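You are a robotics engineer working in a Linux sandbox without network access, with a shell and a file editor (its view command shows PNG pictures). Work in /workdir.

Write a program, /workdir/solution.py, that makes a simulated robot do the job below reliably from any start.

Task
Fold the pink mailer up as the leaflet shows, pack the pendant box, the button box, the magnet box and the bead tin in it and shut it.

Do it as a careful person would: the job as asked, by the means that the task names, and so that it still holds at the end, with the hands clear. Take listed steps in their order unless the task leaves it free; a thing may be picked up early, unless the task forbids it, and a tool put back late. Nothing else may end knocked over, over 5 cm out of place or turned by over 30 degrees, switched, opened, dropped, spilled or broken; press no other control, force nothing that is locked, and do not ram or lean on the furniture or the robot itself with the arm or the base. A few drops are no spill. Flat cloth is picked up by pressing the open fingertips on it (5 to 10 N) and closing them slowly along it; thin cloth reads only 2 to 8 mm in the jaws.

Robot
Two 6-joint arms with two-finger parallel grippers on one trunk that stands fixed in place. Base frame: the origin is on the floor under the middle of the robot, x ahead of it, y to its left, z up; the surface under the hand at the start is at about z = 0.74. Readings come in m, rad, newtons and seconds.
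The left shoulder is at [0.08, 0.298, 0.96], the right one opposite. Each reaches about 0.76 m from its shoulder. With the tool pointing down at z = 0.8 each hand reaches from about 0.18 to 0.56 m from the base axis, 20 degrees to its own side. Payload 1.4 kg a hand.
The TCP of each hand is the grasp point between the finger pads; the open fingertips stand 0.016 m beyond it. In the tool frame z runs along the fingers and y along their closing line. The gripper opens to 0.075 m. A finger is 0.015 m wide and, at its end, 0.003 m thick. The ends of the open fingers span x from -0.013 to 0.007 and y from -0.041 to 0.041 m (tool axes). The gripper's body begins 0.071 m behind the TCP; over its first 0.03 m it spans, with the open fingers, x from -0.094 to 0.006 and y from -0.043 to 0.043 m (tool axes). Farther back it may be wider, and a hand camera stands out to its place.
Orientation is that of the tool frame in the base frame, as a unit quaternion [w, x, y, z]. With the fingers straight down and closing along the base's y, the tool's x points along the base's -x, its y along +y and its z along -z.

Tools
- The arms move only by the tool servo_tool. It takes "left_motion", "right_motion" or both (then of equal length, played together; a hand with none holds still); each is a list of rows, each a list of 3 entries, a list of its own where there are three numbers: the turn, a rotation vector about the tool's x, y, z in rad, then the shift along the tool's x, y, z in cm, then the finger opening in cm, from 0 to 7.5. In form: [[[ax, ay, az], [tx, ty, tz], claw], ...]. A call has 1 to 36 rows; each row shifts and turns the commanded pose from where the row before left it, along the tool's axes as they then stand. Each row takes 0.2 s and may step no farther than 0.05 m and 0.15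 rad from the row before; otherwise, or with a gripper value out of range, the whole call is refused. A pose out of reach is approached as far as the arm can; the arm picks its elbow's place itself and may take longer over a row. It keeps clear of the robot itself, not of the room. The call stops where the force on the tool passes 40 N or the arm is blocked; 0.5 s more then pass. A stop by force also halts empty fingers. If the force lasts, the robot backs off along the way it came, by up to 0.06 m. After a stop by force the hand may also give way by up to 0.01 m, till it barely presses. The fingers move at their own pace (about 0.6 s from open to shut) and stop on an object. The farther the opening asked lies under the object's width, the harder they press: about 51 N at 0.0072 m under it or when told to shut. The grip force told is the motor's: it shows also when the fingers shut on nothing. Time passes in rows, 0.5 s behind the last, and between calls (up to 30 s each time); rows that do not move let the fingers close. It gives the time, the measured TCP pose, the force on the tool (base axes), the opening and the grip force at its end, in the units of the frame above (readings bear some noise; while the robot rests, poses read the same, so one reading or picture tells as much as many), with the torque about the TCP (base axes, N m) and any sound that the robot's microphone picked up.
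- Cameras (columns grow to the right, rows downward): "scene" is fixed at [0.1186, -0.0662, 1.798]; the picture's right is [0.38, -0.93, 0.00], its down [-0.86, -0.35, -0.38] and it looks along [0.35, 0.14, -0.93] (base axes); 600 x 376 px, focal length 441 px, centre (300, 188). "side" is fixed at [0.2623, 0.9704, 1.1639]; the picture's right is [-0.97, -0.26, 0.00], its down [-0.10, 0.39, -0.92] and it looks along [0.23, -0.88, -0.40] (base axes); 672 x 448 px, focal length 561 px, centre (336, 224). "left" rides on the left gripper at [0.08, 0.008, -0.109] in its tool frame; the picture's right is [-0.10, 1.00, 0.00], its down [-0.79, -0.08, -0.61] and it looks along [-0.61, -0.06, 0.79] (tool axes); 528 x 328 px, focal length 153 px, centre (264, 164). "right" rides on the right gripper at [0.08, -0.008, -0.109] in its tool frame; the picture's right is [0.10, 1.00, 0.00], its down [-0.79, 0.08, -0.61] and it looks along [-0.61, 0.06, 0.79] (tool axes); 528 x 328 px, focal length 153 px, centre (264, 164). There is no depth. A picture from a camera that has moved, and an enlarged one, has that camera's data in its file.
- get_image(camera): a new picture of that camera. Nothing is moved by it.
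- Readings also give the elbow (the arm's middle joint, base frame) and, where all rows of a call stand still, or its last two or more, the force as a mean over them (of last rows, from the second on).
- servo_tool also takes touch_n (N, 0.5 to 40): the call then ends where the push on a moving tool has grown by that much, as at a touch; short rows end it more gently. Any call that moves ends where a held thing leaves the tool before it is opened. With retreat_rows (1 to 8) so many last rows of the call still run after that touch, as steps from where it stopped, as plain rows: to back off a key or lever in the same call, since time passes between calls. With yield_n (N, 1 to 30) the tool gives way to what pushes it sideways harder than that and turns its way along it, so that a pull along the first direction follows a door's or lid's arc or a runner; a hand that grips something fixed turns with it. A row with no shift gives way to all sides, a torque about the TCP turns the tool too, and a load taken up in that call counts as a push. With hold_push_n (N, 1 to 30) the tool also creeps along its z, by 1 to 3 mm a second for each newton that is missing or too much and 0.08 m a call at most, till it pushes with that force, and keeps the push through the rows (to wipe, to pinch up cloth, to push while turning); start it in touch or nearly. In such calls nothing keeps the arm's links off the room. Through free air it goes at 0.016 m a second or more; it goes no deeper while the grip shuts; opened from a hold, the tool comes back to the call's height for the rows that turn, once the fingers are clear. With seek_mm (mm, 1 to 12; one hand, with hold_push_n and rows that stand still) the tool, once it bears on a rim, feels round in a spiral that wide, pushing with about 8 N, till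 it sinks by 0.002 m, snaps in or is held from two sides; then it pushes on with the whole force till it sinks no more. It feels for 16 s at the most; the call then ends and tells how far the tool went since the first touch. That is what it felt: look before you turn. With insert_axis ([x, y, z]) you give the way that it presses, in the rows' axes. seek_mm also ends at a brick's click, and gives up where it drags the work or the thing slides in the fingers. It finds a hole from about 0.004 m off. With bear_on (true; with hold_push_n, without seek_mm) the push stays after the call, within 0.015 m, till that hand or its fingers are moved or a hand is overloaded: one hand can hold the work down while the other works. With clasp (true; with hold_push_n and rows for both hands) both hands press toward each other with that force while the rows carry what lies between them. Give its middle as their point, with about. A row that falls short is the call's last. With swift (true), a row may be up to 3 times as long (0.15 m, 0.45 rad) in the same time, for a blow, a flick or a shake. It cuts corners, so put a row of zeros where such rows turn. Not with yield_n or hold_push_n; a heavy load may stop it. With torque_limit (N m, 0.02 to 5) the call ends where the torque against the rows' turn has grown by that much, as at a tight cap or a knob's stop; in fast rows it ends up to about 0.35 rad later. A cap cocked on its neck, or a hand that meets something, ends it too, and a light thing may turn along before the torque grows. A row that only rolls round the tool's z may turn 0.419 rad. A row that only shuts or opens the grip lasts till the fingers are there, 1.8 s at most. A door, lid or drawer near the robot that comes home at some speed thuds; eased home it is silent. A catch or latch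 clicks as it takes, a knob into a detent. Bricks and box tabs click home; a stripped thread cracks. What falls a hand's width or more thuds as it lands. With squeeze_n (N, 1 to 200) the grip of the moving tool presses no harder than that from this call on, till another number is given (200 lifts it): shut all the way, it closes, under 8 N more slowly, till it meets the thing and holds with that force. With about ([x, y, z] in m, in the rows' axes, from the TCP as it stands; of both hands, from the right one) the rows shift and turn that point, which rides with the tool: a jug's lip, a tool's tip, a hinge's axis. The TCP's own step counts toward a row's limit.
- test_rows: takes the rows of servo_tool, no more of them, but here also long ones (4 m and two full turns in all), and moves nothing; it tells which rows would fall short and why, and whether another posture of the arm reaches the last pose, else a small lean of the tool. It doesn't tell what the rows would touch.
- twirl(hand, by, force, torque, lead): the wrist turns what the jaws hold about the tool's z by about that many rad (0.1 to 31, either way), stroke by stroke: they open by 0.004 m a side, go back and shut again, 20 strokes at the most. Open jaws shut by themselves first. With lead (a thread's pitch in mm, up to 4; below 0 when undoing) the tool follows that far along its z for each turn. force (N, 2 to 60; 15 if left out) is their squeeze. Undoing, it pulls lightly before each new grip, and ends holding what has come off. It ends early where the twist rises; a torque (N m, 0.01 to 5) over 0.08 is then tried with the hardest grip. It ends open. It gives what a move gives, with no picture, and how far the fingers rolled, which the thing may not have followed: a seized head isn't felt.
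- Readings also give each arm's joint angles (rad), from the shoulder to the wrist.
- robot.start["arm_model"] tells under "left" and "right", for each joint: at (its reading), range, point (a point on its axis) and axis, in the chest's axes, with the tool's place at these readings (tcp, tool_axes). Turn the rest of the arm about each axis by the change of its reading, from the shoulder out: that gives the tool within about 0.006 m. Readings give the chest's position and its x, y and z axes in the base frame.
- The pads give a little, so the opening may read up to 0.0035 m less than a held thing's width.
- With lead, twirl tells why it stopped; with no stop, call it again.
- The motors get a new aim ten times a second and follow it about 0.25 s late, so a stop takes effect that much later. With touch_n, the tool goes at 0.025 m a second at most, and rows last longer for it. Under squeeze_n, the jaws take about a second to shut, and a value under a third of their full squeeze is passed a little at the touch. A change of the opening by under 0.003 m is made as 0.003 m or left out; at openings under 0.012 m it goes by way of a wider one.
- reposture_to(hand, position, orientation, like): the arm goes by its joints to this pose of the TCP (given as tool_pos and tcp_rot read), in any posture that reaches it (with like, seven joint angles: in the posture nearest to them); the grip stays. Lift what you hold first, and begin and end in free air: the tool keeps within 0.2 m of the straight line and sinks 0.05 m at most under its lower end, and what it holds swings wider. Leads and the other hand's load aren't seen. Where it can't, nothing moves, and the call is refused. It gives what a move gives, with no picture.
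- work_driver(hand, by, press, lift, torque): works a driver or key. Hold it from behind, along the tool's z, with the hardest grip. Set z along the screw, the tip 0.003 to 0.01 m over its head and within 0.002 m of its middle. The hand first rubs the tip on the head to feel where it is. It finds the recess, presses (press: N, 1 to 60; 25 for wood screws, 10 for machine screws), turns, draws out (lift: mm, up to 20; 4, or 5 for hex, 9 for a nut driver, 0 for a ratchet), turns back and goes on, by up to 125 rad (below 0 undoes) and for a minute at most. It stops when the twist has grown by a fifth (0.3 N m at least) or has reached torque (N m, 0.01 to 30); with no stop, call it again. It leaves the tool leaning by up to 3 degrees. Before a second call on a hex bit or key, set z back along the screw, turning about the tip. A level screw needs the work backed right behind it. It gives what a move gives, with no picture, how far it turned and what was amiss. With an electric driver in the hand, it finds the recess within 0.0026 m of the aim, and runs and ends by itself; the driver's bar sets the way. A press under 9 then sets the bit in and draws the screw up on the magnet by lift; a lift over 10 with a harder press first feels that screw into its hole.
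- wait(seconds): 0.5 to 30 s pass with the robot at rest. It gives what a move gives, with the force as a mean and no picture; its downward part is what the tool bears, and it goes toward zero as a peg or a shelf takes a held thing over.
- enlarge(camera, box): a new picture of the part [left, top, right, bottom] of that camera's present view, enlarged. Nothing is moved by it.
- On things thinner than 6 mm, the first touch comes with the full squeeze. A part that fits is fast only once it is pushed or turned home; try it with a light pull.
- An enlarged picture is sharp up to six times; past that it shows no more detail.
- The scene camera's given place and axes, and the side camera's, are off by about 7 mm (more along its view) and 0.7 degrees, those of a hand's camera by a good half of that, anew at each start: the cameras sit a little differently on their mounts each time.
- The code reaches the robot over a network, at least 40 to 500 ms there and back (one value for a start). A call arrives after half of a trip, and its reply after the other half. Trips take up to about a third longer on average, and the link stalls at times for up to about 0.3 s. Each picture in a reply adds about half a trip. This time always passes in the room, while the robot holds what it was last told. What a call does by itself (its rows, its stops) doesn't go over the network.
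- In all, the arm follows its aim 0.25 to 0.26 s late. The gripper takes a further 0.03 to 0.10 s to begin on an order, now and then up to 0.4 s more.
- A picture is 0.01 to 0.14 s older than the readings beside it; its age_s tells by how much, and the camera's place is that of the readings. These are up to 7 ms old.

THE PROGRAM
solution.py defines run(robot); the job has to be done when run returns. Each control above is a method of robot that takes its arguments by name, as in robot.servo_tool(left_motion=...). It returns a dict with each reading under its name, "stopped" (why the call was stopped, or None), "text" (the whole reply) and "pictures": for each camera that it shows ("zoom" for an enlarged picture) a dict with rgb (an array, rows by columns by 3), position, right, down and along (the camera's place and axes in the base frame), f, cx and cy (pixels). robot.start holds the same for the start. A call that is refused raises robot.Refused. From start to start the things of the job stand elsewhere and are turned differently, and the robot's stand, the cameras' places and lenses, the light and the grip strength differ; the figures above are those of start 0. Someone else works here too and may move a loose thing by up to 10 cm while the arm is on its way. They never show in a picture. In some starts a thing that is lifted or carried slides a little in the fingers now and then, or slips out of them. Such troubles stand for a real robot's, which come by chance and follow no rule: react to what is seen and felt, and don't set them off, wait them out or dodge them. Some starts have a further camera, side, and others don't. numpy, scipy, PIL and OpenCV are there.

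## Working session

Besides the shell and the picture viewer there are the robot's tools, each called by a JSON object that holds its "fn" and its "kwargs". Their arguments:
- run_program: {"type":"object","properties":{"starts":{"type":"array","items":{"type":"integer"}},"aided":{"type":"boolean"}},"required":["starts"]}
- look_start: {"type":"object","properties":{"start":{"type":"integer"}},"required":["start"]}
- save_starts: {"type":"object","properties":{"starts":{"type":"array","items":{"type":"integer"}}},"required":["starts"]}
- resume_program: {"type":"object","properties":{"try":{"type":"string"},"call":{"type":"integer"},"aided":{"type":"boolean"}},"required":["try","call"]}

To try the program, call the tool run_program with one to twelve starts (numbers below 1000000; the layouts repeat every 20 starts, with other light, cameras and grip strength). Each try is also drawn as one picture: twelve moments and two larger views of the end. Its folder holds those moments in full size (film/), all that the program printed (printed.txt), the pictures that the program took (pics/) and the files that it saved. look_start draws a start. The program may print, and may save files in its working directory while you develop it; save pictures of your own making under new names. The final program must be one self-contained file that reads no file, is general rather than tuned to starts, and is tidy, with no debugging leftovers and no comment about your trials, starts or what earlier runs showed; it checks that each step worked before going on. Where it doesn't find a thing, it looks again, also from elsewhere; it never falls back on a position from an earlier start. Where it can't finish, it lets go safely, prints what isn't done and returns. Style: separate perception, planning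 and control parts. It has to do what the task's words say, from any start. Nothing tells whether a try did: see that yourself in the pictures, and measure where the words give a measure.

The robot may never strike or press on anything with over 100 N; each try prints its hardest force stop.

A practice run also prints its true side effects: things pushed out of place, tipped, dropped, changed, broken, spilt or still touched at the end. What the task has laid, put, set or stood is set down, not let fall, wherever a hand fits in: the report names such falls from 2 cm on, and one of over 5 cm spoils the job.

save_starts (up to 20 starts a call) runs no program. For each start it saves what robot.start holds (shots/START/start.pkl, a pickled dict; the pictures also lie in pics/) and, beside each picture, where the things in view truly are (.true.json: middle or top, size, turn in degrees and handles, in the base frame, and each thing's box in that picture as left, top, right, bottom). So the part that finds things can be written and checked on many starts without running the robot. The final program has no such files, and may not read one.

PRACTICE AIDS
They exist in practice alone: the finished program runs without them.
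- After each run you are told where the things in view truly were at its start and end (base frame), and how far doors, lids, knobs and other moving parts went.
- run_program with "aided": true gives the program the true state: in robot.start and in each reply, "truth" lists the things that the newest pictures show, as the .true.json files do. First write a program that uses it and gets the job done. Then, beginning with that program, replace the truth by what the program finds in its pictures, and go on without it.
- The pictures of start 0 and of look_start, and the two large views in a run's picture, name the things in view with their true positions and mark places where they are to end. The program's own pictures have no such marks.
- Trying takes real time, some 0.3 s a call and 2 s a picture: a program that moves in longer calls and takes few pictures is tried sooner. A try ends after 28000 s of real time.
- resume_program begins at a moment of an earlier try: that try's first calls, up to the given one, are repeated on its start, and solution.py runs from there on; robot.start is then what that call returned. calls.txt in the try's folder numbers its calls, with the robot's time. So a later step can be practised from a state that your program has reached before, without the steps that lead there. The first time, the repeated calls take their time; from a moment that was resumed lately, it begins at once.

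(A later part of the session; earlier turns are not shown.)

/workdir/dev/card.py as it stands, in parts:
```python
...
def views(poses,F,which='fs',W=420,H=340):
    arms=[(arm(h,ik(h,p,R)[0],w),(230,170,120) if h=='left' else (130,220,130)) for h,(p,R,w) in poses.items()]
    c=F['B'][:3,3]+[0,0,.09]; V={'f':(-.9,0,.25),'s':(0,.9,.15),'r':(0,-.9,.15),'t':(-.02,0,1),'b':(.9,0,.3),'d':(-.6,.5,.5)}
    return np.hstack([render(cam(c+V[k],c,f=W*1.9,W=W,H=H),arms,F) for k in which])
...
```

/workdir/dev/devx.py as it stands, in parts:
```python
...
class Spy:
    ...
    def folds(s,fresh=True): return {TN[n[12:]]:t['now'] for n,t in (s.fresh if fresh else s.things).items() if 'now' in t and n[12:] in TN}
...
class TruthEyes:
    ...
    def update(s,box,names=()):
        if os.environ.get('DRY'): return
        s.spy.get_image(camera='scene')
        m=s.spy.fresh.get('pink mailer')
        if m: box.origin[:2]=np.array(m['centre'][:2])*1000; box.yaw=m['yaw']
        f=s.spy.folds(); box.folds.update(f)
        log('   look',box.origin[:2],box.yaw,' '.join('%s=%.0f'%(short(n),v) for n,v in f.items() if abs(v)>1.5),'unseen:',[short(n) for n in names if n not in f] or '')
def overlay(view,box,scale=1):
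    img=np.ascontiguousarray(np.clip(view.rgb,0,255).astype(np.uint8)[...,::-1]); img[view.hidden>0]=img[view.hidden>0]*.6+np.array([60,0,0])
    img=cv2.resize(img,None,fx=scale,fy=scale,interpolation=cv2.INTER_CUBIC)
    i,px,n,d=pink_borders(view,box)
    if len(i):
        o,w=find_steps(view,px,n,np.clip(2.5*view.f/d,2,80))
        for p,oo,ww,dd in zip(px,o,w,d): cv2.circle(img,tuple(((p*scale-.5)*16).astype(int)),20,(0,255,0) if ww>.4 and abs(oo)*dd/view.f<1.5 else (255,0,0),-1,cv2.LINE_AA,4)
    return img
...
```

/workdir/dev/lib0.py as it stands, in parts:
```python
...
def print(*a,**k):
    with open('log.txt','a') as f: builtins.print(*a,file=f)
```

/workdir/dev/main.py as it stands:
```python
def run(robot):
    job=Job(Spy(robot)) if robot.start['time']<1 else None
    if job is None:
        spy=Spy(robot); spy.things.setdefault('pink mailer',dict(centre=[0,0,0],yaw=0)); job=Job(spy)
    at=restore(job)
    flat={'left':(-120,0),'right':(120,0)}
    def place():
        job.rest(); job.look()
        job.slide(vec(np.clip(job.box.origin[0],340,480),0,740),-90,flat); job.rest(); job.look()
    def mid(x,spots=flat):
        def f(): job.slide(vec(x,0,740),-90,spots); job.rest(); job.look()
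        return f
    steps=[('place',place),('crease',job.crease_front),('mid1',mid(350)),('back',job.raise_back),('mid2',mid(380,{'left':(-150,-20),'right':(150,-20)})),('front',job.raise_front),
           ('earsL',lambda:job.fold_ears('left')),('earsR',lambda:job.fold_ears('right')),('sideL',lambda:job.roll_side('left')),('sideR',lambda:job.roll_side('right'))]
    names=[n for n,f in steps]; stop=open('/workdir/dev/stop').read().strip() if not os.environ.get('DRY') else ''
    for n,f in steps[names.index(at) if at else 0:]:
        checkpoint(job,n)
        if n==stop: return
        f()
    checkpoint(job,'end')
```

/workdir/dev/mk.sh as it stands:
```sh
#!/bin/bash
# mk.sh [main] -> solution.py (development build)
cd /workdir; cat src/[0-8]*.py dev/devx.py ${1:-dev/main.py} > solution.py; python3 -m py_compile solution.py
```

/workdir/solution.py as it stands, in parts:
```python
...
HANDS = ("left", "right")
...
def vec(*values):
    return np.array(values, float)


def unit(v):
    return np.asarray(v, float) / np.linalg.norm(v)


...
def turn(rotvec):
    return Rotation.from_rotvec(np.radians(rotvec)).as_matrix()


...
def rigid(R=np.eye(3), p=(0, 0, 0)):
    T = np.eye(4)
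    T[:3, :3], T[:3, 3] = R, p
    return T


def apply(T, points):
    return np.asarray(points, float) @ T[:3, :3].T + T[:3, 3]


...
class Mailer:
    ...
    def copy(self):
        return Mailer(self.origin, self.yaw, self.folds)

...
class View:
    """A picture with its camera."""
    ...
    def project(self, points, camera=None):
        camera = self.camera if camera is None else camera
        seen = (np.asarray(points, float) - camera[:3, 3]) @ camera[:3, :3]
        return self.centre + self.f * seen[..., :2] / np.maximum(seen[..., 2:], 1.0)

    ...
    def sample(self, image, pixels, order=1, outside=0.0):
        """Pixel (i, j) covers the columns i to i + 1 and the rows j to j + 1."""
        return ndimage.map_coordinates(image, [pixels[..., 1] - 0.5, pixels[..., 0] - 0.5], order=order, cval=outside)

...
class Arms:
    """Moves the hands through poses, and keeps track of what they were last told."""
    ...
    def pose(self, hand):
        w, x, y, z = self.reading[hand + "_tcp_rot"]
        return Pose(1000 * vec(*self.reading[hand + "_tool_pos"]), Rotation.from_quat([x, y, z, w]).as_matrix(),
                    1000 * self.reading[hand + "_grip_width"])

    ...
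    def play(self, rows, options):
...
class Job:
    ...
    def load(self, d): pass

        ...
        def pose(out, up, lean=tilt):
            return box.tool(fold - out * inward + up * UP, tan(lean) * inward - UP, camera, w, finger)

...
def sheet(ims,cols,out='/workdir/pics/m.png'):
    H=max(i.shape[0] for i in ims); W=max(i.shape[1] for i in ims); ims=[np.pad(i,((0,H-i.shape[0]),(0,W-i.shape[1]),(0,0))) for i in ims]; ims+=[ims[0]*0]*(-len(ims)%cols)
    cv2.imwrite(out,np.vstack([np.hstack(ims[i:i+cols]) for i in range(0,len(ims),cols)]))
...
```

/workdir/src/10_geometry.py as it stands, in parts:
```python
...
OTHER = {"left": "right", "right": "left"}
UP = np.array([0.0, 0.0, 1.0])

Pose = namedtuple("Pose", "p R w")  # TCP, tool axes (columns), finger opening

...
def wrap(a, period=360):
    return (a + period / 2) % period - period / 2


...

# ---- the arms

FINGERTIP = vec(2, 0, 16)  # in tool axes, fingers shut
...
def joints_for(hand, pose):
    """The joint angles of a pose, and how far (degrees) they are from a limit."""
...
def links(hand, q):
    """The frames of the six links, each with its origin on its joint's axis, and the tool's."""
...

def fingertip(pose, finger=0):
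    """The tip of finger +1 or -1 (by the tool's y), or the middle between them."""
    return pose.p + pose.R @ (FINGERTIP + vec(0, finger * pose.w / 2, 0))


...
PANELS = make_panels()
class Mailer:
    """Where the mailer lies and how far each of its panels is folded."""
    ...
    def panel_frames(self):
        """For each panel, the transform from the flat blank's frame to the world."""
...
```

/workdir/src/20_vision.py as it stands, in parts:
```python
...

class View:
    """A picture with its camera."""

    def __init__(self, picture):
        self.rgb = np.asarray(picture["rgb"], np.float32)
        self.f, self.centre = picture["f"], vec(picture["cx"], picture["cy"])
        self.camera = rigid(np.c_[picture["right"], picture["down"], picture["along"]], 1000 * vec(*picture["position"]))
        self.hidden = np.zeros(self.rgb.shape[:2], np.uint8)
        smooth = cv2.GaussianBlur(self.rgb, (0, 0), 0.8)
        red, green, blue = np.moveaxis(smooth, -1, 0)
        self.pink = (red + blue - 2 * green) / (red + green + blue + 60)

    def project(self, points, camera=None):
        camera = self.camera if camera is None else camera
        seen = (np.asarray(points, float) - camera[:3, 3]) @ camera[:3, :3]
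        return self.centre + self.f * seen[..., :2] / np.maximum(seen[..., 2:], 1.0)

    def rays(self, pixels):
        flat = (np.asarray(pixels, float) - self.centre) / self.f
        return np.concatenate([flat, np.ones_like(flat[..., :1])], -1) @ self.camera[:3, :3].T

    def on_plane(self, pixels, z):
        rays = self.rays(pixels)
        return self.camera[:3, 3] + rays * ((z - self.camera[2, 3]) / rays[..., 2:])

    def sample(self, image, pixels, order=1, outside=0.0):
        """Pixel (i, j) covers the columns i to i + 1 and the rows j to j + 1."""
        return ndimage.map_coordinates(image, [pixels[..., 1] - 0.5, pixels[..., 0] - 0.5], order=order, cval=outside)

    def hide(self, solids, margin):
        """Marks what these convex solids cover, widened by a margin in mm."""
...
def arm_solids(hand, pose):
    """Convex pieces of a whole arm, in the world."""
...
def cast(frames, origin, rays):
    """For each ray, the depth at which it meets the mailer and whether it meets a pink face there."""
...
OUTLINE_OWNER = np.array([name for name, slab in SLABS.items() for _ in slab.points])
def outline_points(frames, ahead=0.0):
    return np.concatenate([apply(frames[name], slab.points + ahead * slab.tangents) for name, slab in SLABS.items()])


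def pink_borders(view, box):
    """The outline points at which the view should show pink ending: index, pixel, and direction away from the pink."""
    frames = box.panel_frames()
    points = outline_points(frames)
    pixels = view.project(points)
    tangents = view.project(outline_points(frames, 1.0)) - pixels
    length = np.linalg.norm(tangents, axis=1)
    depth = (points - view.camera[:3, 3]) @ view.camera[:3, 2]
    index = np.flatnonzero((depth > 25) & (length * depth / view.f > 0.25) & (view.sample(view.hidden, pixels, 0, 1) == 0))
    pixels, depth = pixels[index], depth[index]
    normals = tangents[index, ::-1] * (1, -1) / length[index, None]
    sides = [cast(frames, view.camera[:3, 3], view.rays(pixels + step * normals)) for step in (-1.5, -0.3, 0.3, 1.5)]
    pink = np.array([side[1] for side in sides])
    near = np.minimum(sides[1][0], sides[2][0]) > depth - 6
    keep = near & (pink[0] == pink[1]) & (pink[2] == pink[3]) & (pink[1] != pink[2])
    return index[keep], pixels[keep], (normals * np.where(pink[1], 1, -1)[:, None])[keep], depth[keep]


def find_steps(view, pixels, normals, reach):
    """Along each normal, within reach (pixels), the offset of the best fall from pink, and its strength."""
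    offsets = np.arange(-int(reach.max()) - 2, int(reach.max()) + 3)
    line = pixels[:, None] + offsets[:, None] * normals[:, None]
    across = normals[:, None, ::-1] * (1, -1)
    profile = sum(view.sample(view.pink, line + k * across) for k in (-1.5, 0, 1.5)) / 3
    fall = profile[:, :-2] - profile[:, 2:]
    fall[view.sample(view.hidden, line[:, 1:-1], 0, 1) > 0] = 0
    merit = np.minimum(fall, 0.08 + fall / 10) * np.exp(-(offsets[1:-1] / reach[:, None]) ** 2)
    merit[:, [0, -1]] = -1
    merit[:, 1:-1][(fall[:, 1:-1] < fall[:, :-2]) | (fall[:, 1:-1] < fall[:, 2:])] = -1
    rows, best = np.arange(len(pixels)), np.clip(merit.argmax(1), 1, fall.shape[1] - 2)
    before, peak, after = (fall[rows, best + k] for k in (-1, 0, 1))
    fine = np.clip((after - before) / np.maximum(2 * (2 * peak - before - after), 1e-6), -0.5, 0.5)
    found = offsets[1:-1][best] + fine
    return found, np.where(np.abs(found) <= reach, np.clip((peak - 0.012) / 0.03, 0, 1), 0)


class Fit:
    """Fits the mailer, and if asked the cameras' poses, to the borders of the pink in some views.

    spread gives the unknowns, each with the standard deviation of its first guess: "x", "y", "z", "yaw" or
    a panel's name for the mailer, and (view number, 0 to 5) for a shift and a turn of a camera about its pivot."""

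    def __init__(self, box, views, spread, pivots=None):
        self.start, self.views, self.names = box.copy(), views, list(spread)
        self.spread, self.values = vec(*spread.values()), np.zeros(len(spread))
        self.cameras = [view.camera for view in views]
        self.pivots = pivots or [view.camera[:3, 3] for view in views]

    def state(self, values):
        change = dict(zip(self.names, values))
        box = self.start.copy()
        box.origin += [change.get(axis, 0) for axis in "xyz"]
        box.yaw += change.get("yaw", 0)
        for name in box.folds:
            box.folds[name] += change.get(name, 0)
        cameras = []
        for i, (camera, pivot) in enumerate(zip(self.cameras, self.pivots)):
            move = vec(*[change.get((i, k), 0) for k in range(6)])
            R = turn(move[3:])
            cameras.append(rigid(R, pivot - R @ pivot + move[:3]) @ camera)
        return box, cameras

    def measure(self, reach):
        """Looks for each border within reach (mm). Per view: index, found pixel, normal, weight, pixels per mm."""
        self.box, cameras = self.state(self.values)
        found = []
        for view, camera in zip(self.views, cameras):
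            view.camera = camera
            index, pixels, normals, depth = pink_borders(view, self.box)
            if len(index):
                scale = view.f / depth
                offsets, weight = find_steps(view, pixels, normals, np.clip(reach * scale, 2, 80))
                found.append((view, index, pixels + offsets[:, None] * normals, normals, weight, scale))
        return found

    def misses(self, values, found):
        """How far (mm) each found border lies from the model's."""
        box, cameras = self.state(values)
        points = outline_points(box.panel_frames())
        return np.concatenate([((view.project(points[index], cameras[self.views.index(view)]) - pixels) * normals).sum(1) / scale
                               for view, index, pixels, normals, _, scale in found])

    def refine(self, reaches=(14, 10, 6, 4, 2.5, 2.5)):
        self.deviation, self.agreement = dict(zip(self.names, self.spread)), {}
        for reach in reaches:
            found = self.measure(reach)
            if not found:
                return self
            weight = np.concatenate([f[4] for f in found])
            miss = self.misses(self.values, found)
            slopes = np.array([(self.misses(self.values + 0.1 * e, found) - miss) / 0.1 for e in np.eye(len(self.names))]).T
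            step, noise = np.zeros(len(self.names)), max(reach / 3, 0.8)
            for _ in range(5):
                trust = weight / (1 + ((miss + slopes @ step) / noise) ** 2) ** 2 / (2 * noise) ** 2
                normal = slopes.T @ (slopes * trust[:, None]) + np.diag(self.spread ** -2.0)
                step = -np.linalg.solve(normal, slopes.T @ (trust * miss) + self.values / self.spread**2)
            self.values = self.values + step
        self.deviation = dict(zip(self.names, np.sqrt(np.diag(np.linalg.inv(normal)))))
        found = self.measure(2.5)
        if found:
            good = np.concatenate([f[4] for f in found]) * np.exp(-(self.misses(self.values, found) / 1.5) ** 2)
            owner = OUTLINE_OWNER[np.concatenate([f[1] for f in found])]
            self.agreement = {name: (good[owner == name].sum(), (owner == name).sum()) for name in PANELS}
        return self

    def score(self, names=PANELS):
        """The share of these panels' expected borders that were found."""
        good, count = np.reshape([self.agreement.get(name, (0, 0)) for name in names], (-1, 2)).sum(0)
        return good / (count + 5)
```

```bash
cd /workdir; cat > /tmp/f.py <<'E'
import sys; sys.path.insert(0,'/workdir')
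from solution import *
ims=[]
for n,h in ((0,'left'),(3,'right'),(7,'left'),(16,'right')):
    s=pickle.load(open(f'shots/{n}/start.pkl','rb')); v=View(s['pictures'][h]); 
    class R: start=s
    p=Arms(R).pose(h); K=4
    img=cv2.resize(np.ascontiguousarray(v.rgb.astype(np.uint8)[...,::-1]),None,fx=K,fy=K,interpolation=cv2.INTER_CUBIC)
    for f in (1,-1):
        pts=np.array([(7,0,-71),(7,0,-46),(7,0,-9),(7,0,16),(7,3,16),(7,7,-9),(7,22,-46),(7,30,-71)],float)*(1,f,1)+(0,f*p.w/2,0)
        u=v.project(apply(rigid(p.R,p.p),pts))*K-.5
        cv2.polylines(img,[(u*16).astype(np.int32)],False,(0,255,0),1,cv2.LINE_AA,4)
    ims.append(img[125*K:250*K,164*K:364*K])
sheet(ims,2)
E
python3 /tmp/f.py
```

```text
(no output)
```

View /workdir/pics/m.png

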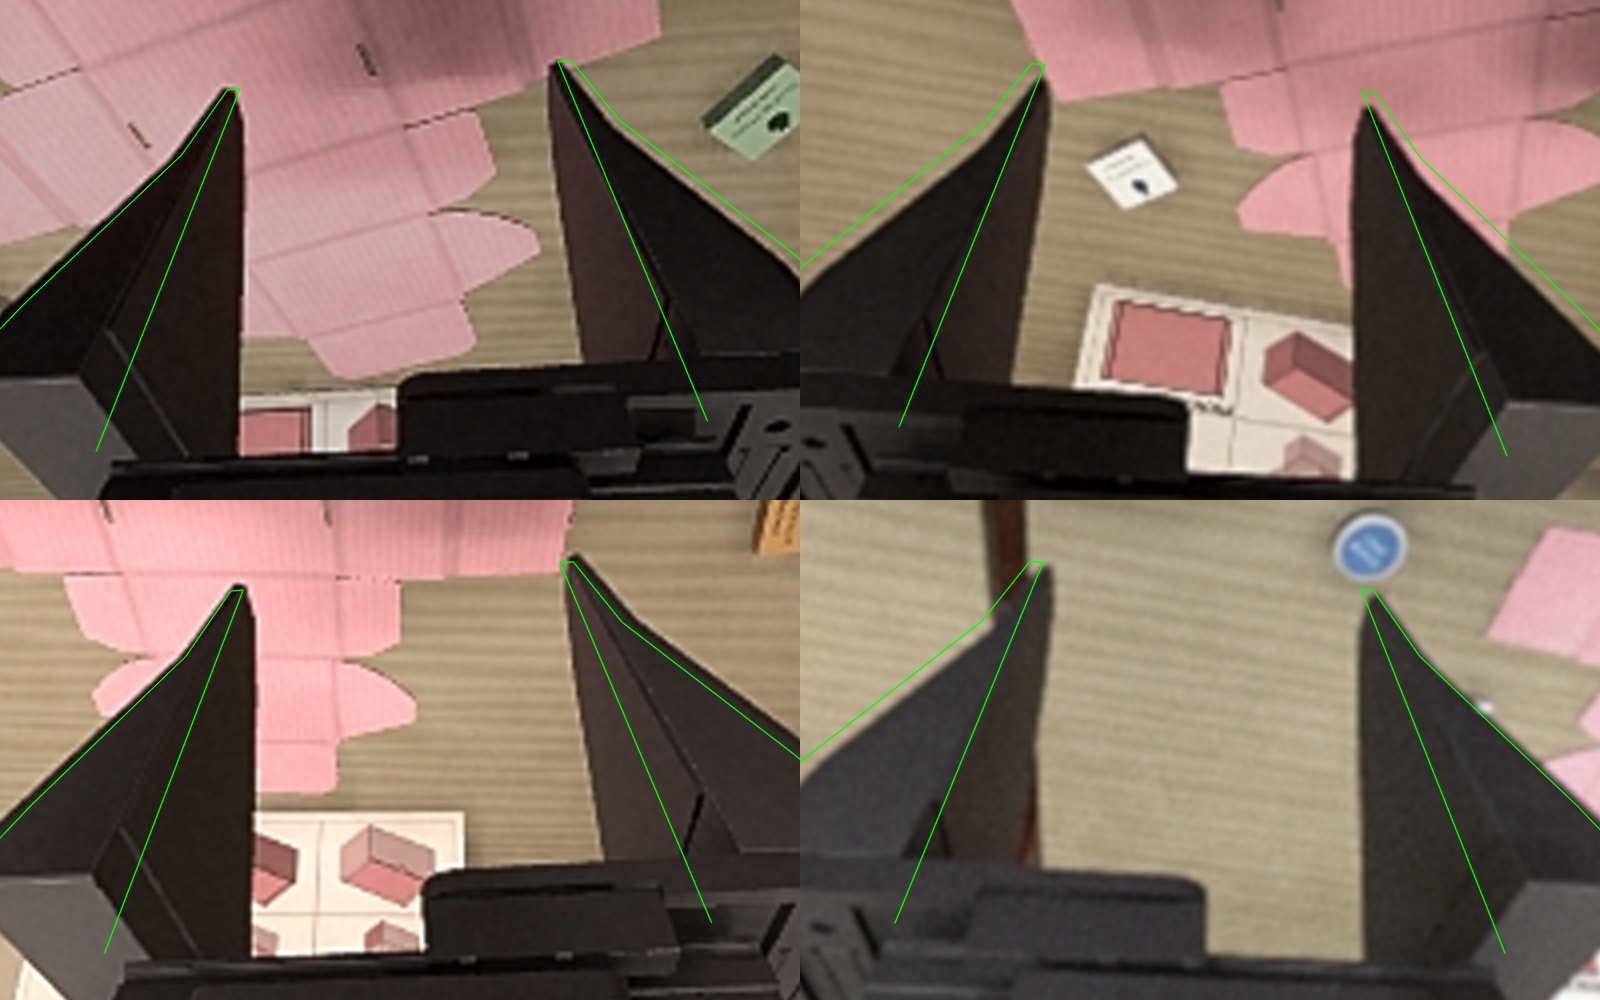

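```bash
cd /workdir; cat > /tmp/f.py <<'E'
import sys; sys.path.insert(0,'/workdir')
from solution import *
np.set_printoptions(precision=2)
V=[]
for n in range(20):
  for h in HANDS:
    s=pickle.load(open(f'shots/{n}/start.pkl','rb')); v=View(s['pictures'][h])
    class R: start=s
    p=Arms(R).pose(h); v.camera=np.linalg.inv(rigid(p.R,p.p))@v.camera; v.c0=v.camera.copy(); v.w=p.w; v.h=h
    v.g=cv2.GaussianBlur(v.rgb.max(2),(0,0),.6); V.append(v)
print([round(v.w,1) for v in V[:6]],V[0].c0[:3,3],V[2].c0[:3,3],[round(v.f) for v in V[:8]])
def outline(g,w):
    P=np.array([(7,g[0],-40),(7,g[1],-9),(7,g[2],16),(7,0,16),(g[3],0,16),(g[4],0,-9),(g[5],0,-30)],float)
    seg=[(0,1,np.linspace(.1,.85,8)),(1,2,np.linspace(.2,.85,5)),(2,3,[.5]),(4,5,np.linspace(.15,.9,6)),(5,6,np.linspace(.2,.9,4))]
    X=np.array([P[a]+t*(P[b]-P[a]) for a,b,ts in seg for t in ts]); T=np.array([unit(P[b]-P[a]) for a,b,ts in seg for t in ts])
    return np.r_[X+(0,w/2,0),X*(1,-1,1)-(0,w/2,0)],np.r_[T,-T*(1,-1,1)]
def cam(v,m): return v.c0@rigid(turn(m[3:]),m[:3])
def meas(v,g,m,reach):
    X,T=outline(g,v.w); c=cam(v,m); u=v.project(X,c); t=v.project(X+T,c)-u; n=t[:,::-1]*(1,-1)/np.linalg.norm(t,axis=1)[:,None]
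    o=np.arange(-reach,reach+.01,.25); pr=v.sample(v.g,u[:,None]+o[:,None]*n[:,None]); d=pr[:,4:]-pr[:,:-4]
    k=d.argmax(1); return u+o[2:-2][k][:,None]*n,n,np.clip((d.max(1)-10)/20,0,1)
g=vec(19.5,7,3,-3,-23,-45); M=np.zeros((40,6)); sd=vec(2.5,2.5,4,.3,.3,.3)
for it,reach in enumerate((8,5,3,3,2.5,2.5)):
    F=[meas(v,g,m,reach) for v,m in zip(V,M)]
    def r1(g,m,i): u,n,w=F[i]; return ((V[i].project(outline(g,V[i].w)[0],cam(V[i],m))-u)*n).sum(1)*w/.5
    def res(x): return np.concatenate([np.r_[r1(x[:6],x[6+6*i:12+6*i],i),x[6+6*i:12+6*i]/sd] for i in range(40)])
    k=len(F[0][0])+6; S=np.zeros((40*k,246),int); S[:,:6]=1
    for i in range(40): S[i*k:(i+1)*k,6+6*i:12+6*i]=1
    r=optimize.least_squares(res,np.r_[g,M.ravel()],jac_sparsity=S,loss='soft_l1',max_nfev=12,x_scale='jac'); g=r.x[:6]; M=r.x[6:].reshape(-1,6)
    E=np.array([r1(g,M[i],i)*.5 for i in range(40)]); print(g,M.mean(0),M.std(0),np.median(np.abs(E)))
print(np.median(E,0)[:24]); print(np.median(E,0)[24:]); print(np.mean([f[2] for f in F],0)[:24]); print(M[32:34])
E
python3 /tmp/f.py
```

```text
[75.0, 75.0, 75.2, 75.2, 75.0, 75.0] [  79.4     8.06 -109.24] [  80.7     7.76 -109.35] [153, 153, 153, 153, 153, 153, 153, 153]
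[ 24.83   5.21  -3.07  13.95 -41.94 -56.48] [ 0.3   0.22 -1.3  -0.01  0.01  0.  ] [1.77 2.62 5.87 0.09 0.11 0.13] 0.0
[ 34.61  -1.19  -1.42  40.83 -44.41 -57.32] [-0.23 -0.35 -1.38  0.03 -0.01  0.  ] [2.15 3.64 5.59 0.11 0.08 0.2 ] 0.0
[ 33.73  -4.26  -0.44  55.13 -47.72 -57.54] [-0.06  0.28 -1.75 -0.03 -0.01  0.06] [1.83 4.3  5.78 0.1  0.11 0.38] 0.0
[ 34.28  -6.2   -0.1   85.25 -48.39 -58.86] [ 0.06  0.33  0.38  0.01 -0.    0.09] [1.82 3.91 5.49 0.09 0.06 0.59] 0.0
[ 34.32  -6.39   0.03  94.17 -45.75 -60.12] [0.33 0.11 0.02 0.   0.02 0.13] [1.67 3.89 5.65 0.07 0.1  0.61] 0.0
[ 30.19  -6.67   0.02 156.72 -47.5  -63.27] [ 0.4   1.05  0.23 -0.    0.01  0.07] [1.7  3.78 5.74 0.05 0.08 0.57] 0.0
[ 0.    0.    0.    0.    0.    0.    0.    0.    0.08  0.   -0.1   0.    0.    0.    0.    0.    0.    0.    0.    0.    0.    0.    0.    0.  ]
[ 0.    0.    0.    0.    0.    0.    0.    0.    0.02  0.   -0.07  0.    0.    0.    0.    0.    0.    0.    0.    0.    0.    0.    0.    0.  ]
[0.   0.08 0.   0.01 0.04 0.04 0.05 0.05 0.8  0.78 0.77 0.75 0.73 0.01 0.   0.   0.   0.35 0.   0.03 0.05 0.04 0.04 0.09]
[[ 0.03 -0.05 -3.31 -0.04  0.07  0.67]
 [-0.87 -0.22 -1.22  0.01 -0.11 -0.07]]
```

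```bash
cd /workdir; sed -i 's/n=t\[:,::-1\]\*(1,-1)/n=t[:,::-1]*(-1,1)/' /tmp/f.py; python3 /tmp/f.py
```

```text
[75.0, 75.0, 75.2, 75.2, 75.0, 75.0] [  79.4     8.06 -109.24] [  80.7     7.76 -109.35] [153, 153, 153, 153, 153, 153, 153, 153]
[ 19.26   6.72   2.75  -3.8  -23.05 -38.2 ] [ 0.15 -1.1  -0.61  0.13  0.04 -0.07] [0.8  1.8  2.68 0.34 0.29 0.44] 0.32440729978093485
[ 19.49   6.69   2.54  -5.23 -24.45 -37.29] [ 0.27 -1.73  0.46  0.09  0.01 -0.08] [1.47 2.02 4.98 0.16 0.18 0.27] 0.14502113906702413
[ 19.23   6.34   2.17  -7.26 -25.77 -38.72] [ 0.3  -1.97  1.87  0.06 -0.   -0.07] [1.78 2.11 5.18 0.14 0.08 0.26] 0.13482554661911944
[ 19.22   6.31   2.13  -7.4  -25.74 -38.95] [ 0.29 -1.96  1.93  0.06  0.   -0.08] [1.79 2.13 5.13 0.15 0.08 0.25] 0.12737660364304632
[ 19.22   6.3    2.16  -7.45 -25.8  -38.92] [ 0.29 -1.96  1.93  0.06  0.   -0.07] [1.81 2.12 5.13 0.14 0.08 0.25] 0.13227293892558803
[ 19.25   6.31   2.17  -7.43 -25.78 -38.93] [ 0.29 -1.97  1.9   0.06  0.   -0.07] [1.8  2.13 5.13 0.14 0.08 0.26] 0.10907745442605672
[-0.02 -0.01  0.    0.02  0.    0.01  0.02  0.02 -0.01 -0.01  0.    0.    0.    0.02  0.2  -0.01 -0.02 -0.07 -0.01  0.18  0.01  0.02 -0.    0.07]
[-0.01 -0.   -0.    0.01  0.02  0.01  0.    0.   -0.03 -0.02  0.    0.01  0.02 -0.02  0.02  0.01 -0.13 -0.11 -0.    0.04  0.03  0.03  0.02 -0.  ]
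[1.   1.   0.99 1.   1.   1.   1.   1.   0.97 0.98 0.98 0.99 1.   0.98 1.   1.   1.   1.   1.   1.   1.   0.99 0.99 0.98]
[[ 1.15 -1.48 -1.2  -0.    0.07  0.11]
 [-1.95 -0.44  1.09  0.33 -0.07  0.04]]
```

```bash
cd /workdir; python3 - <<'E'
import re
g=open('src/10_geometry.py').read()
g=g.replace('''# ---- the arms
''','''def moved(T, pose):
    return Pose(apply(T, pose.p), T[:3, :3] @ pose.R, pose.w)


def nudge(values, pivot):
    """The transform that turns by values[3:] about the pivot and shifts by values[:3]."""
    R = turn(values[3:])
    return rigid(R, pivot - R @ pivot + values[:3])


# ---- the arms
''')
g=g.replace('''def fingertip(pose''','''def misreading(hand, q, errors):
    """From the tool's pose as read to the true one. errors: the shoulder's shift and the joints' offsets."""
    return rigid(p=errors[:3]) @ links(hand, q + errors[3:])[-1] @ np.linalg.inv(links(hand, q)[-1])


def fingertip(pose''')
open('src/10_geometry.py','w').write(g)

v=open('src/20_vision.py').read()
a=v.index('class View:'); b=v.index('    def project(')
v=v[:a]+'''class View:
    """A picture with its camera. A hand's camera comes with the hand's pose as it was read."""

    def __init__(self, picture, name="scene", pose=None):
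        self.name, self.pose = name, pose
        self.rgb = np.asarray(picture["rgb"], np.float32)
        self.f, self.centre = picture["f"], vec(picture["cx"], picture["cy"])
        self.given = rigid(np.c_[picture["right"], picture["down"], picture["along"]], 1000 * vec(*picture["position"]))
        self.camera = self.given
        self.joints = joints_for(name, pose)[0] if pose else None
        self.hidden = np.zeros(self.rgb.shape[:2], np.uint8)
        smooth = cv2.GaussianBlur(self.rgb, (0, 0), 0.8)
        red, green, blue = np.moveaxis(smooth, -1, 0)
        self.pink = (red + blue - 2 * green) / (red + green + blue + 60)

    def placed(self, errors, play=np.zeros(6)):
        """The camera's true pose, from the known errors and what this picture alone is off by."""
        if self.pose is None:
            return nudge(errors[self.name] + play, self.given[:3, 3]) @ self.given
        mounted = self.given @ nudge(errors[self.name + " mount"], 0 * UP)
        return nudge(play, self.pose.p) @ misreading(self.name, self.joints, errors[self.name]) @ mounted

'''+v[b:]
a=v.index('def pink_borders('); 
v=v[:a]+'''def pink_borders(view, box):
    """The outline points at which the view should show pink ending: index, pixel, way out of the pink, pixels per mm."""
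    frames = box.panel_frames()
    points = outline_points(frames)
    pixels = view.project(points)
    tangents = view.project(outline_points(frames, 1.0)) - pixels
    length = np.linalg.norm(tangents, axis=1)
    depth = (points - view.camera[:3, 3]) @ view.camera[:3, 2]
    index = np.flatnonzero((depth > 25) & (length * depth / view.f > 0.25) & (view.sample(view.hidden, pixels, 0, 1) == 0))
    pixels, depth = pixels[index], depth[index]
    normals = tangents[index, ::-1] * (1, -1) / length[index, None]
    wide = np.maximum(1.5, 2.6 * view.f / depth)[:, None]
    sides = [cast(frames, view.camera[:3, 3], view.rays(pixels + step * normals)) for step in (-wide, -1.5, -0.3, 0.3, 1.5, wide)]
    far, pink = np.array([side[0] for side in sides]), np.array([side[1] for side in sides])
    slit = pink[0] & pink[5] & (np.abs(far[0] - depth) < 10) & (np.abs(far[5] - depth) < 10)
    keep = (np.minimum(far[2], far[3]) > depth - 6) & (pink[1] == pink[2]) & (pink[3] == pink[4]) & (pink[2] != pink[3]) & ~slit
    return index[keep], pixels[keep], (normals * np.where(pink[2], 1, -1)[:, None])[keep], view.f / depth[keep]


'''+v[v.index('def find_steps('):v.index('class Fit:')]+'''class Fit:
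    """Fits the mailer, and if asked the robot's errors, to the borders of the pink in some views.

    spread gives the unknowns, each with the standard deviation of its first guess: "x", "y", "yaw" or a
    panel's name for the mailer, and (name, number) for an entry of the errors."""

    PLAY = vec(1.2, 1.2, 1.0, 0.2, 0.2, 0.2)  # of a hand's camera, from picture to picture

    def __init__(self, box, views, errors, spread):
        self.start, self.views, self.known = box.copy(), views, errors
        spread = dict(spread)
        spread.update({(i, k): self.PLAY[k] for i, view in enumerate(views) if view.pose for k in range(6)})
        self.names, self.spread, self.values = list(spread), vec(*spread.values()), np.zeros(len(spread))

    def state(self, values):
        """The mailer, the errors, and each view's play."""
        box, errors = self.start.copy(), {name: known.copy() for name, known in self.known.items()}
        errors.update({i: np.zeros(6) for i in range(len(self.views))})
        for name, value in zip(self.names, values):
            if isinstance(name, tuple):
                errors[name[0]][name[1]] += value
            elif name in box.folds:
                box.folds[name] += value
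            elif name == "yaw":
                box.yaw += value
            else:
                box.origin["xyz".index(name)] += value
        return box, errors

    def measure(self, reach):
        """Looks for each border within reach (mm). Gives their outline indices, misses (pixels),
        tolerances, strengths, and how the misses change with the unknowns."""
        self.box, self.errors = self.state(self.values)
        points = outline_points(self.box.panel_frames())
        others = [self.state(self.values + 0.1 * e) for e in np.eye(len(self.names))]
        shifts = {k: outline_points(box.panel_frames()) for k, (box, _) in enumerate(others) if isinstance(self.names[k], str)}
        found = [(np.zeros(0, int), *np.zeros((3, 0)), np.zeros((0, len(self.names))))]
        for i, view in enumerate(self.views):
            view.camera = view.placed(self.errors, self.errors[i])
            index, pixels, normals, scale = pink_borders(view, self.box)
            if len(index):
                offsets, strength = find_steps(view, pixels, normals, np.clip(reach * scale, 2.5, 80))
                slopes = np.zeros((len(index), len(self.names)))
                for k, (name, (_, errors)) in enumerate(zip(self.names, others)):
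                    if k in shifts:
                        slopes[:, k] = ((view.project(shifts[k][index]) - pixels) * normals).sum(1) / 0.1
                    elif name[0] in (i, view.name):
                        slopes[:, k] = ((view.project(points[index], view.placed(errors, errors[i])) - pixels) * normals).sum(1) / 0.1
                found.append((index, -offsets, np.hypot(0.5, max(reach / 3, 0.8) * scale), strength, slopes))
        return [np.concatenate(part) for part in zip(*found)]

    def refine(self, reaches=(14, 10, 6, 4, 2.5, 2.5)):
        for reach in reaches:
            _, miss, noise, strength, slopes = self.measure(reach)
            step = np.zeros(len(self.names))
            for _ in range(5):
                trust = strength / (1 + ((miss + slopes @ step) / noise) ** 2) ** 2 / (2 * noise) ** 2
                normal = slopes.T @ (slopes * trust[:, None]) + np.diag(self.spread ** -2.0)
                step = -np.linalg.solve(normal, slopes.T @ (trust * miss) + self.values / self.spread**2)
            self.values = self.values + step
        self.deviation = dict(zip(self.names, np.sqrt(np.diag(np.linalg.inv(normal)))))
        index, miss, noise, strength, _ = self.measure(2.5)
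        good = strength * np.exp(-(miss / noise / 1.8) ** 2)
        self.agreement = {name: (good[OUTLINE_OWNER[index] == name].sum(), (OUTLINE_OWNER[index] == name).sum()) for name in PANELS}
        return self

    def score(self, names=PANELS):
        """The share of these panels' expected borders that were found."""
        good, count = np.reshape([self.agreement[name] for name in names], (-1, 2)).sum(0)
        return good / (count + 5)


def finger_outline(w):
    """Points along the open fingers' outline as their own camera sees it, and the outline's direction there."""
    corners = np.array([(6.7, 19.25, -42), (6.7, 6.3, -11), (6.7, 2.2, 14), (6.7, 0, 14), (-7.7, 0, 14), (-26.1, 0, -11), (-39.2, 0, -32)])
    sides = ((0, np.linspace(0.1, 0.85, 8)), (1, np.linspace(0.2, 0.85, 5)), (2, [0.5, 0.6]),
             (4, np.linspace(0.15, 0.9, 6)), (5, np.linspace(0.2, 0.9, 4)))
    points = np.array([corners[k] + t * (corners[k + 1] - corners[k]) for k, shares in sides for t in shares]) + (0, w / 2, 0)
    along = np.array([unit(corners[k + 1] - corners[k]) for k, shares in sides for _ in shares])
    return np.r_[points, points * (1, -1, 1)], np.r_[along, along * (-1, 1, -1)]


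def fit_mount(views):
    """How a hand's camera sits off its given place, from where it shows the open fingers."""
    view, mount = views[0], np.zeros(6)
    light = cv2.GaussianBlur(np.mean([v.rgb.max(2) for v in views], 0), (0, 0), 0.6)
    points, along = finger_outline(view.pose.w)
    in_tool = np.linalg.inv(rigid(view.pose.R, view.pose.p)) @ view.given

    def seen(values, ahead=0):
        return view.project(points + ahead * along, in_tool @ nudge(values, 0 * UP))

    for reach in (10, 6, 3, 2.5):
        normals = np.array([unit(t[::-1] * (-1, 1)) for t in seen(mount, 1) - seen(mount)])
        offsets = np.arange(-reach, reach + 0.01, 0.25)
        profile = view.sample(light, seen(mount)[:, None] + offsets[:, None] * normals[:, None])
        rise = profile[:, 4:] - profile[:, :-4]
        found = seen(mount) + offsets[2:-2][rise.argmax(1), None] * normals
        strength = np.clip((rise.max(1) - 6) / 12, 0, 1)
        mount = optimize.least_squares(lambda m: np.r_[((seen(m) - found) * normals).sum(1) * strength / 0.5, m / (2, 2, 5, 0.3, 0.3, 0.3)],
                                       mount, loss="soft_l1").x
    return mount


class Plan:
    """The table as seen from straight above, in cells of some mm: rows along x, columns along y."""

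    def __init__(self, cell):
        self.cell, self.low = cell, vec(-50, -700)
        x, y = np.meshgrid(np.arange(-50, 950, cell), np.arange(-700, 750, cell), indexing="ij")
        self.places = np.stack([x, y], -1) + cell / 2

    def draw(self, view, image, z=TABLE):
        """A picture's values in each cell, and whether the view shows the cell."""
        pixels = view.project(np.concatenate([self.places, np.full_like(self.places[..., :1], z)], -1))
        layers = [view.sample(layer, pixels) for layer in np.moveaxis(np.atleast_3d(image), -1, 0)]
        return np.squeeze(np.stack(layers, -1)), view.sample(view.hidden, pixels, 0, 1) == 0


def search_blank(view):
    """Where the flat blank's shape best matches the pink in a view of the whole table."""
    plan, best, half = Plan(5.0), (-np.inf, None), 70
    pink, shown = plan.draw(view, view.pink)
    votes = (np.clip((pink - np.median(pink[shown]) - 0.05) / 0.025, -1, 1) * shown).astype(np.float32)
    votes = np.pad(votes, half)
    for yaw in range(-180, 180, 3):
        shape = np.zeros((2 * half + 1, 2 * half + 1), np.float32)
        for panel in PANELS.values():
            cells = panel.outline @ turn(yaw * UP)[:2, :2].T / plan.cell + half
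            cv2.fillPoly(shape, [np.round(cells[:, ::-1] * 8).astype(np.int32)], 1, shift=3)
        match = cv2.matchTemplate(votes, shape, cv2.TM_CCORR)
        if match.max() > best[0]:
            best = match.max(), Mailer((*plan.places[np.unravel_index(match.argmax(), match.shape)], TABLE), yaw)
    return best[1]
'''
open('src/20_vision.py','w').write(v)
g=open('src/10_geometry.py').read()
g=g.replace('UP = np.array([0.0, 0.0, 1.0])\n','UP = np.array([0.0, 0.0, 1.0])\nTABLE = 740.0\n')
open('src/10_geometry.py','w').write(g)
d=open('dev/devx.py').read()
d=d.replace("""        o,w=find_steps(view,px,n,np.clip(2.5*view.f/d,2,80))
        for p,oo,ww,dd in zip(px,o,w,d): cv2.circle(img,tuple(((p*scale-.5)*16).astype(int)),20,(0,255,0) if ww>.4 and abs(oo)*dd/view.f<1.5 else (255,0,0),-1,cv2.LINE_AA,4)""","""        o,w=find_steps(view,px,n,np.clip(2.5*d,2.5,80))
        for p,oo,ww,dd in zip(px,o,w,d): cv2.circle(img,tuple(((p*scale-.5)*16).astype(int)),20,(0,255,0) if ww>.4 and abs(oo)<1.8*np.hypot(.5,.8*dd) else (255,0,0),-1,cv2.LINE_AA,4)""")
open('dev/devx.py','w').write(d)
E
dev/mk.sh; cat > /tmp/s.py <<'E'
import sys,json; sys.path.insert(0,'/workdir')
from solution import *
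for n in range(20):
    s=pickle.load(open(f'shots/{n}/start.pkl','rb')); t0=time.time()
    class R: start=s
    A=Arms(R); V=[View(s['pictures']['scene'])]+[View(s['pictures'][h],h,A.pose(h)) for h in HANDS]
    err={'scene':np.zeros(6),'left':np.zeros(9),'right':np.zeros(9)}
    for v in V[1:]: err[v.name+' mount']=fit_mount([v])
    for v in V:
        for h in HANDS: v.hide(arm_solids(h,A.pose(h))[8:16] if v.name==h else arm_solids(h,A.pose(h)),4 if v.name==h else 15)
    b=search_blank(V[0]); t1=time.time()
    T=[t for t in json.load(open(glob.glob(f'shots/{n}/**/*scene*.true.json',recursive=True)[0])) if t['name']=='pink mailer'][0] if n else None
    sp={'x':20,'y':20,'yaw':4}; sp.update({('scene',k):x for k,x in enumerate((5,5,8,.5,.5,.5))}); sp.update({(h,k):x for h in HANDS for k,x in enumerate((7,7,4,.6,1,1,1.8,1.8,2))})
    f=Fit(b,V,err,sp).refine((30,20,14,10,6,4,2.5,2.5))
    if T: print(n,b.origin[:2]-np.array(T['centre'][:2])*1000,'%.1f'%wrap(b.yaw-T['yaw']),f.box.origin[:2]-np.array(T['centre'][:2])*1000,'%.1f'%wrap(f.box.yaw-T['yaw']),'%.2f'%f.score(),'%.1f %.1f'%(t1-t0,time.time()-t1))
E
python3 /tmp/s.py
```

```text
Traceback (most recent call last):
  File "/tmp/s.py", line 12, in <module>
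    T=[t for t in json.load(open(glob.glob(f'shots/{n}/**/*scene*.true.json',recursive=True)[0])) if t['name']=='pink mailer'][0] if n else None
                                                                                                     ~^^^^^^^^
TypeError: string indices must be integers, not 'str'
```

```bash
cd /workdir; ls shots/1 shots/1/pics; python3 -c "
import json;d=json.load(open('shots/1/pics/000_scene.true.json'));print(type(d),list(d)[:5]); k=list(d)[-1]; print(str(d[k])[:600])"
```

```text
shots/1:
pics
start.pkl

shots/1/pics:
000_left.json
000_left.png
000_left.true.json
000_right.json
000_right.png
000_right.true.json
000_scene.json
000_scene.png
000_scene.true.json
000_side.json
000_side.png
000_side.true.json
<class 'dict'> ['time_s', 'things']
[{'name': 'pink mailer', 'centre': [0.315, 0.096, 0.741], 'size': [0.166, 0.103, 0.003], 'yaw': -98.0, 'tilt': 0, 'foot_top_z': [0.74, 0.743], 'box': [246, 158, 311, 217]}, {'name': 'pendant box', 'centre': [0.278, 0.519, 0.748], 'size': [0.064, 0.046, 0.016], 'yaw': 160.0, 'tilt': 0, 'foot_top_z': [0.74, 0.755], 'box': [170, 286, 195, 314]}, {'name': 'pink mailer inside', 'top': [0.319, 0.096, 0.743], 'size': [0.122, 0.076], 'yaw': -98.0}, {'name': 'button box', 'centre': [0.452, 0.287, 0.748], 'size': [0.058, 0.044, 0.016], 'yaw': -60.0, 'tilt': 0, 'foot_top_z': [0.74, 0.755], 'box': [191, 1
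```

```bash
cd /workdir; sed -i "s/recursive=True)\[0\])) if/recursive=True)[0]))['things'] if/" /tmp/s.py; python3 /tmp/s.py
```

```text
1 [-2.5 -3.5] -1.0 [ 2.1 -1.3] -0.9 0.86 0.3 1.0
2 [ -4.5 -16.5] 0.0 [-1.8  0.7] 1.0 0.82 0.3 0.9
3 [-0.5  6.5] 0.0 [7.7 2.7] -0.4 0.82 0.3 0.9
4 [ 8.5 19.5] 1.0 [-3.6  6.3] 0.3 0.79 0.3 0.8
5 [-10.5  -0.5] 0.0 [-0.8 -0.2] -0.8 0.88 0.2 0.9
6 [-10.5  -3.5] 1.0 [-3.9  1.7] 0.4 0.84 0.2 1.0
7 [-5.5  3.5] 1.0 [ 4.8 -2.2] 0.2 0.85 0.3 0.8
8 [ 29.5 -12.5] 1.0 [17.3 -7.9] -0.6 0.70 0.3 0.8
9 [  2.5 -16.5] -2.0 [-5.9 -5.9] -0.9 0.88 0.3 0.8
10 [ 5.5 -5.5] 0.0 [ 7.1 -1.3] -0.9 0.80 0.3 0.9
11 [  5.5 -11.5] 2.0 [ 1.  -0.7] -1.1 0.63 0.3 0.9
12 [-1.5 -6.5] -1.0 [ 6.6 -1.1] -0.2 0.83 0.3 0.9
13 [-13.5  -9.5] 2.0 [-9.6 -2.4] 0.7 0.83 0.3 1.0
14 [7.5 9.5] 1.0 [0.1 3.4] 0.3 0.69 0.3 0.8
15 [-7.5  3.5] 0.0 [-2.6  2.1] 0.1 0.72 0.3 1.1
16 [18.5  3.5] 1.0 [10.6 -2.7] 0.4 0.70 0.3 1.1
17 [ 3.5 -8.5] -1.0 [15.6  1. ] 0.0 0.81 0.2 1.0
18 [ 0.5 -4.5] 1.0 [ 9.  -5.1] 0.1 0.87 0.2 0.9
19 [18.5 -5.5] 0.0 [-3.   2.6] -0.1 0.78 0.3 0.8
```

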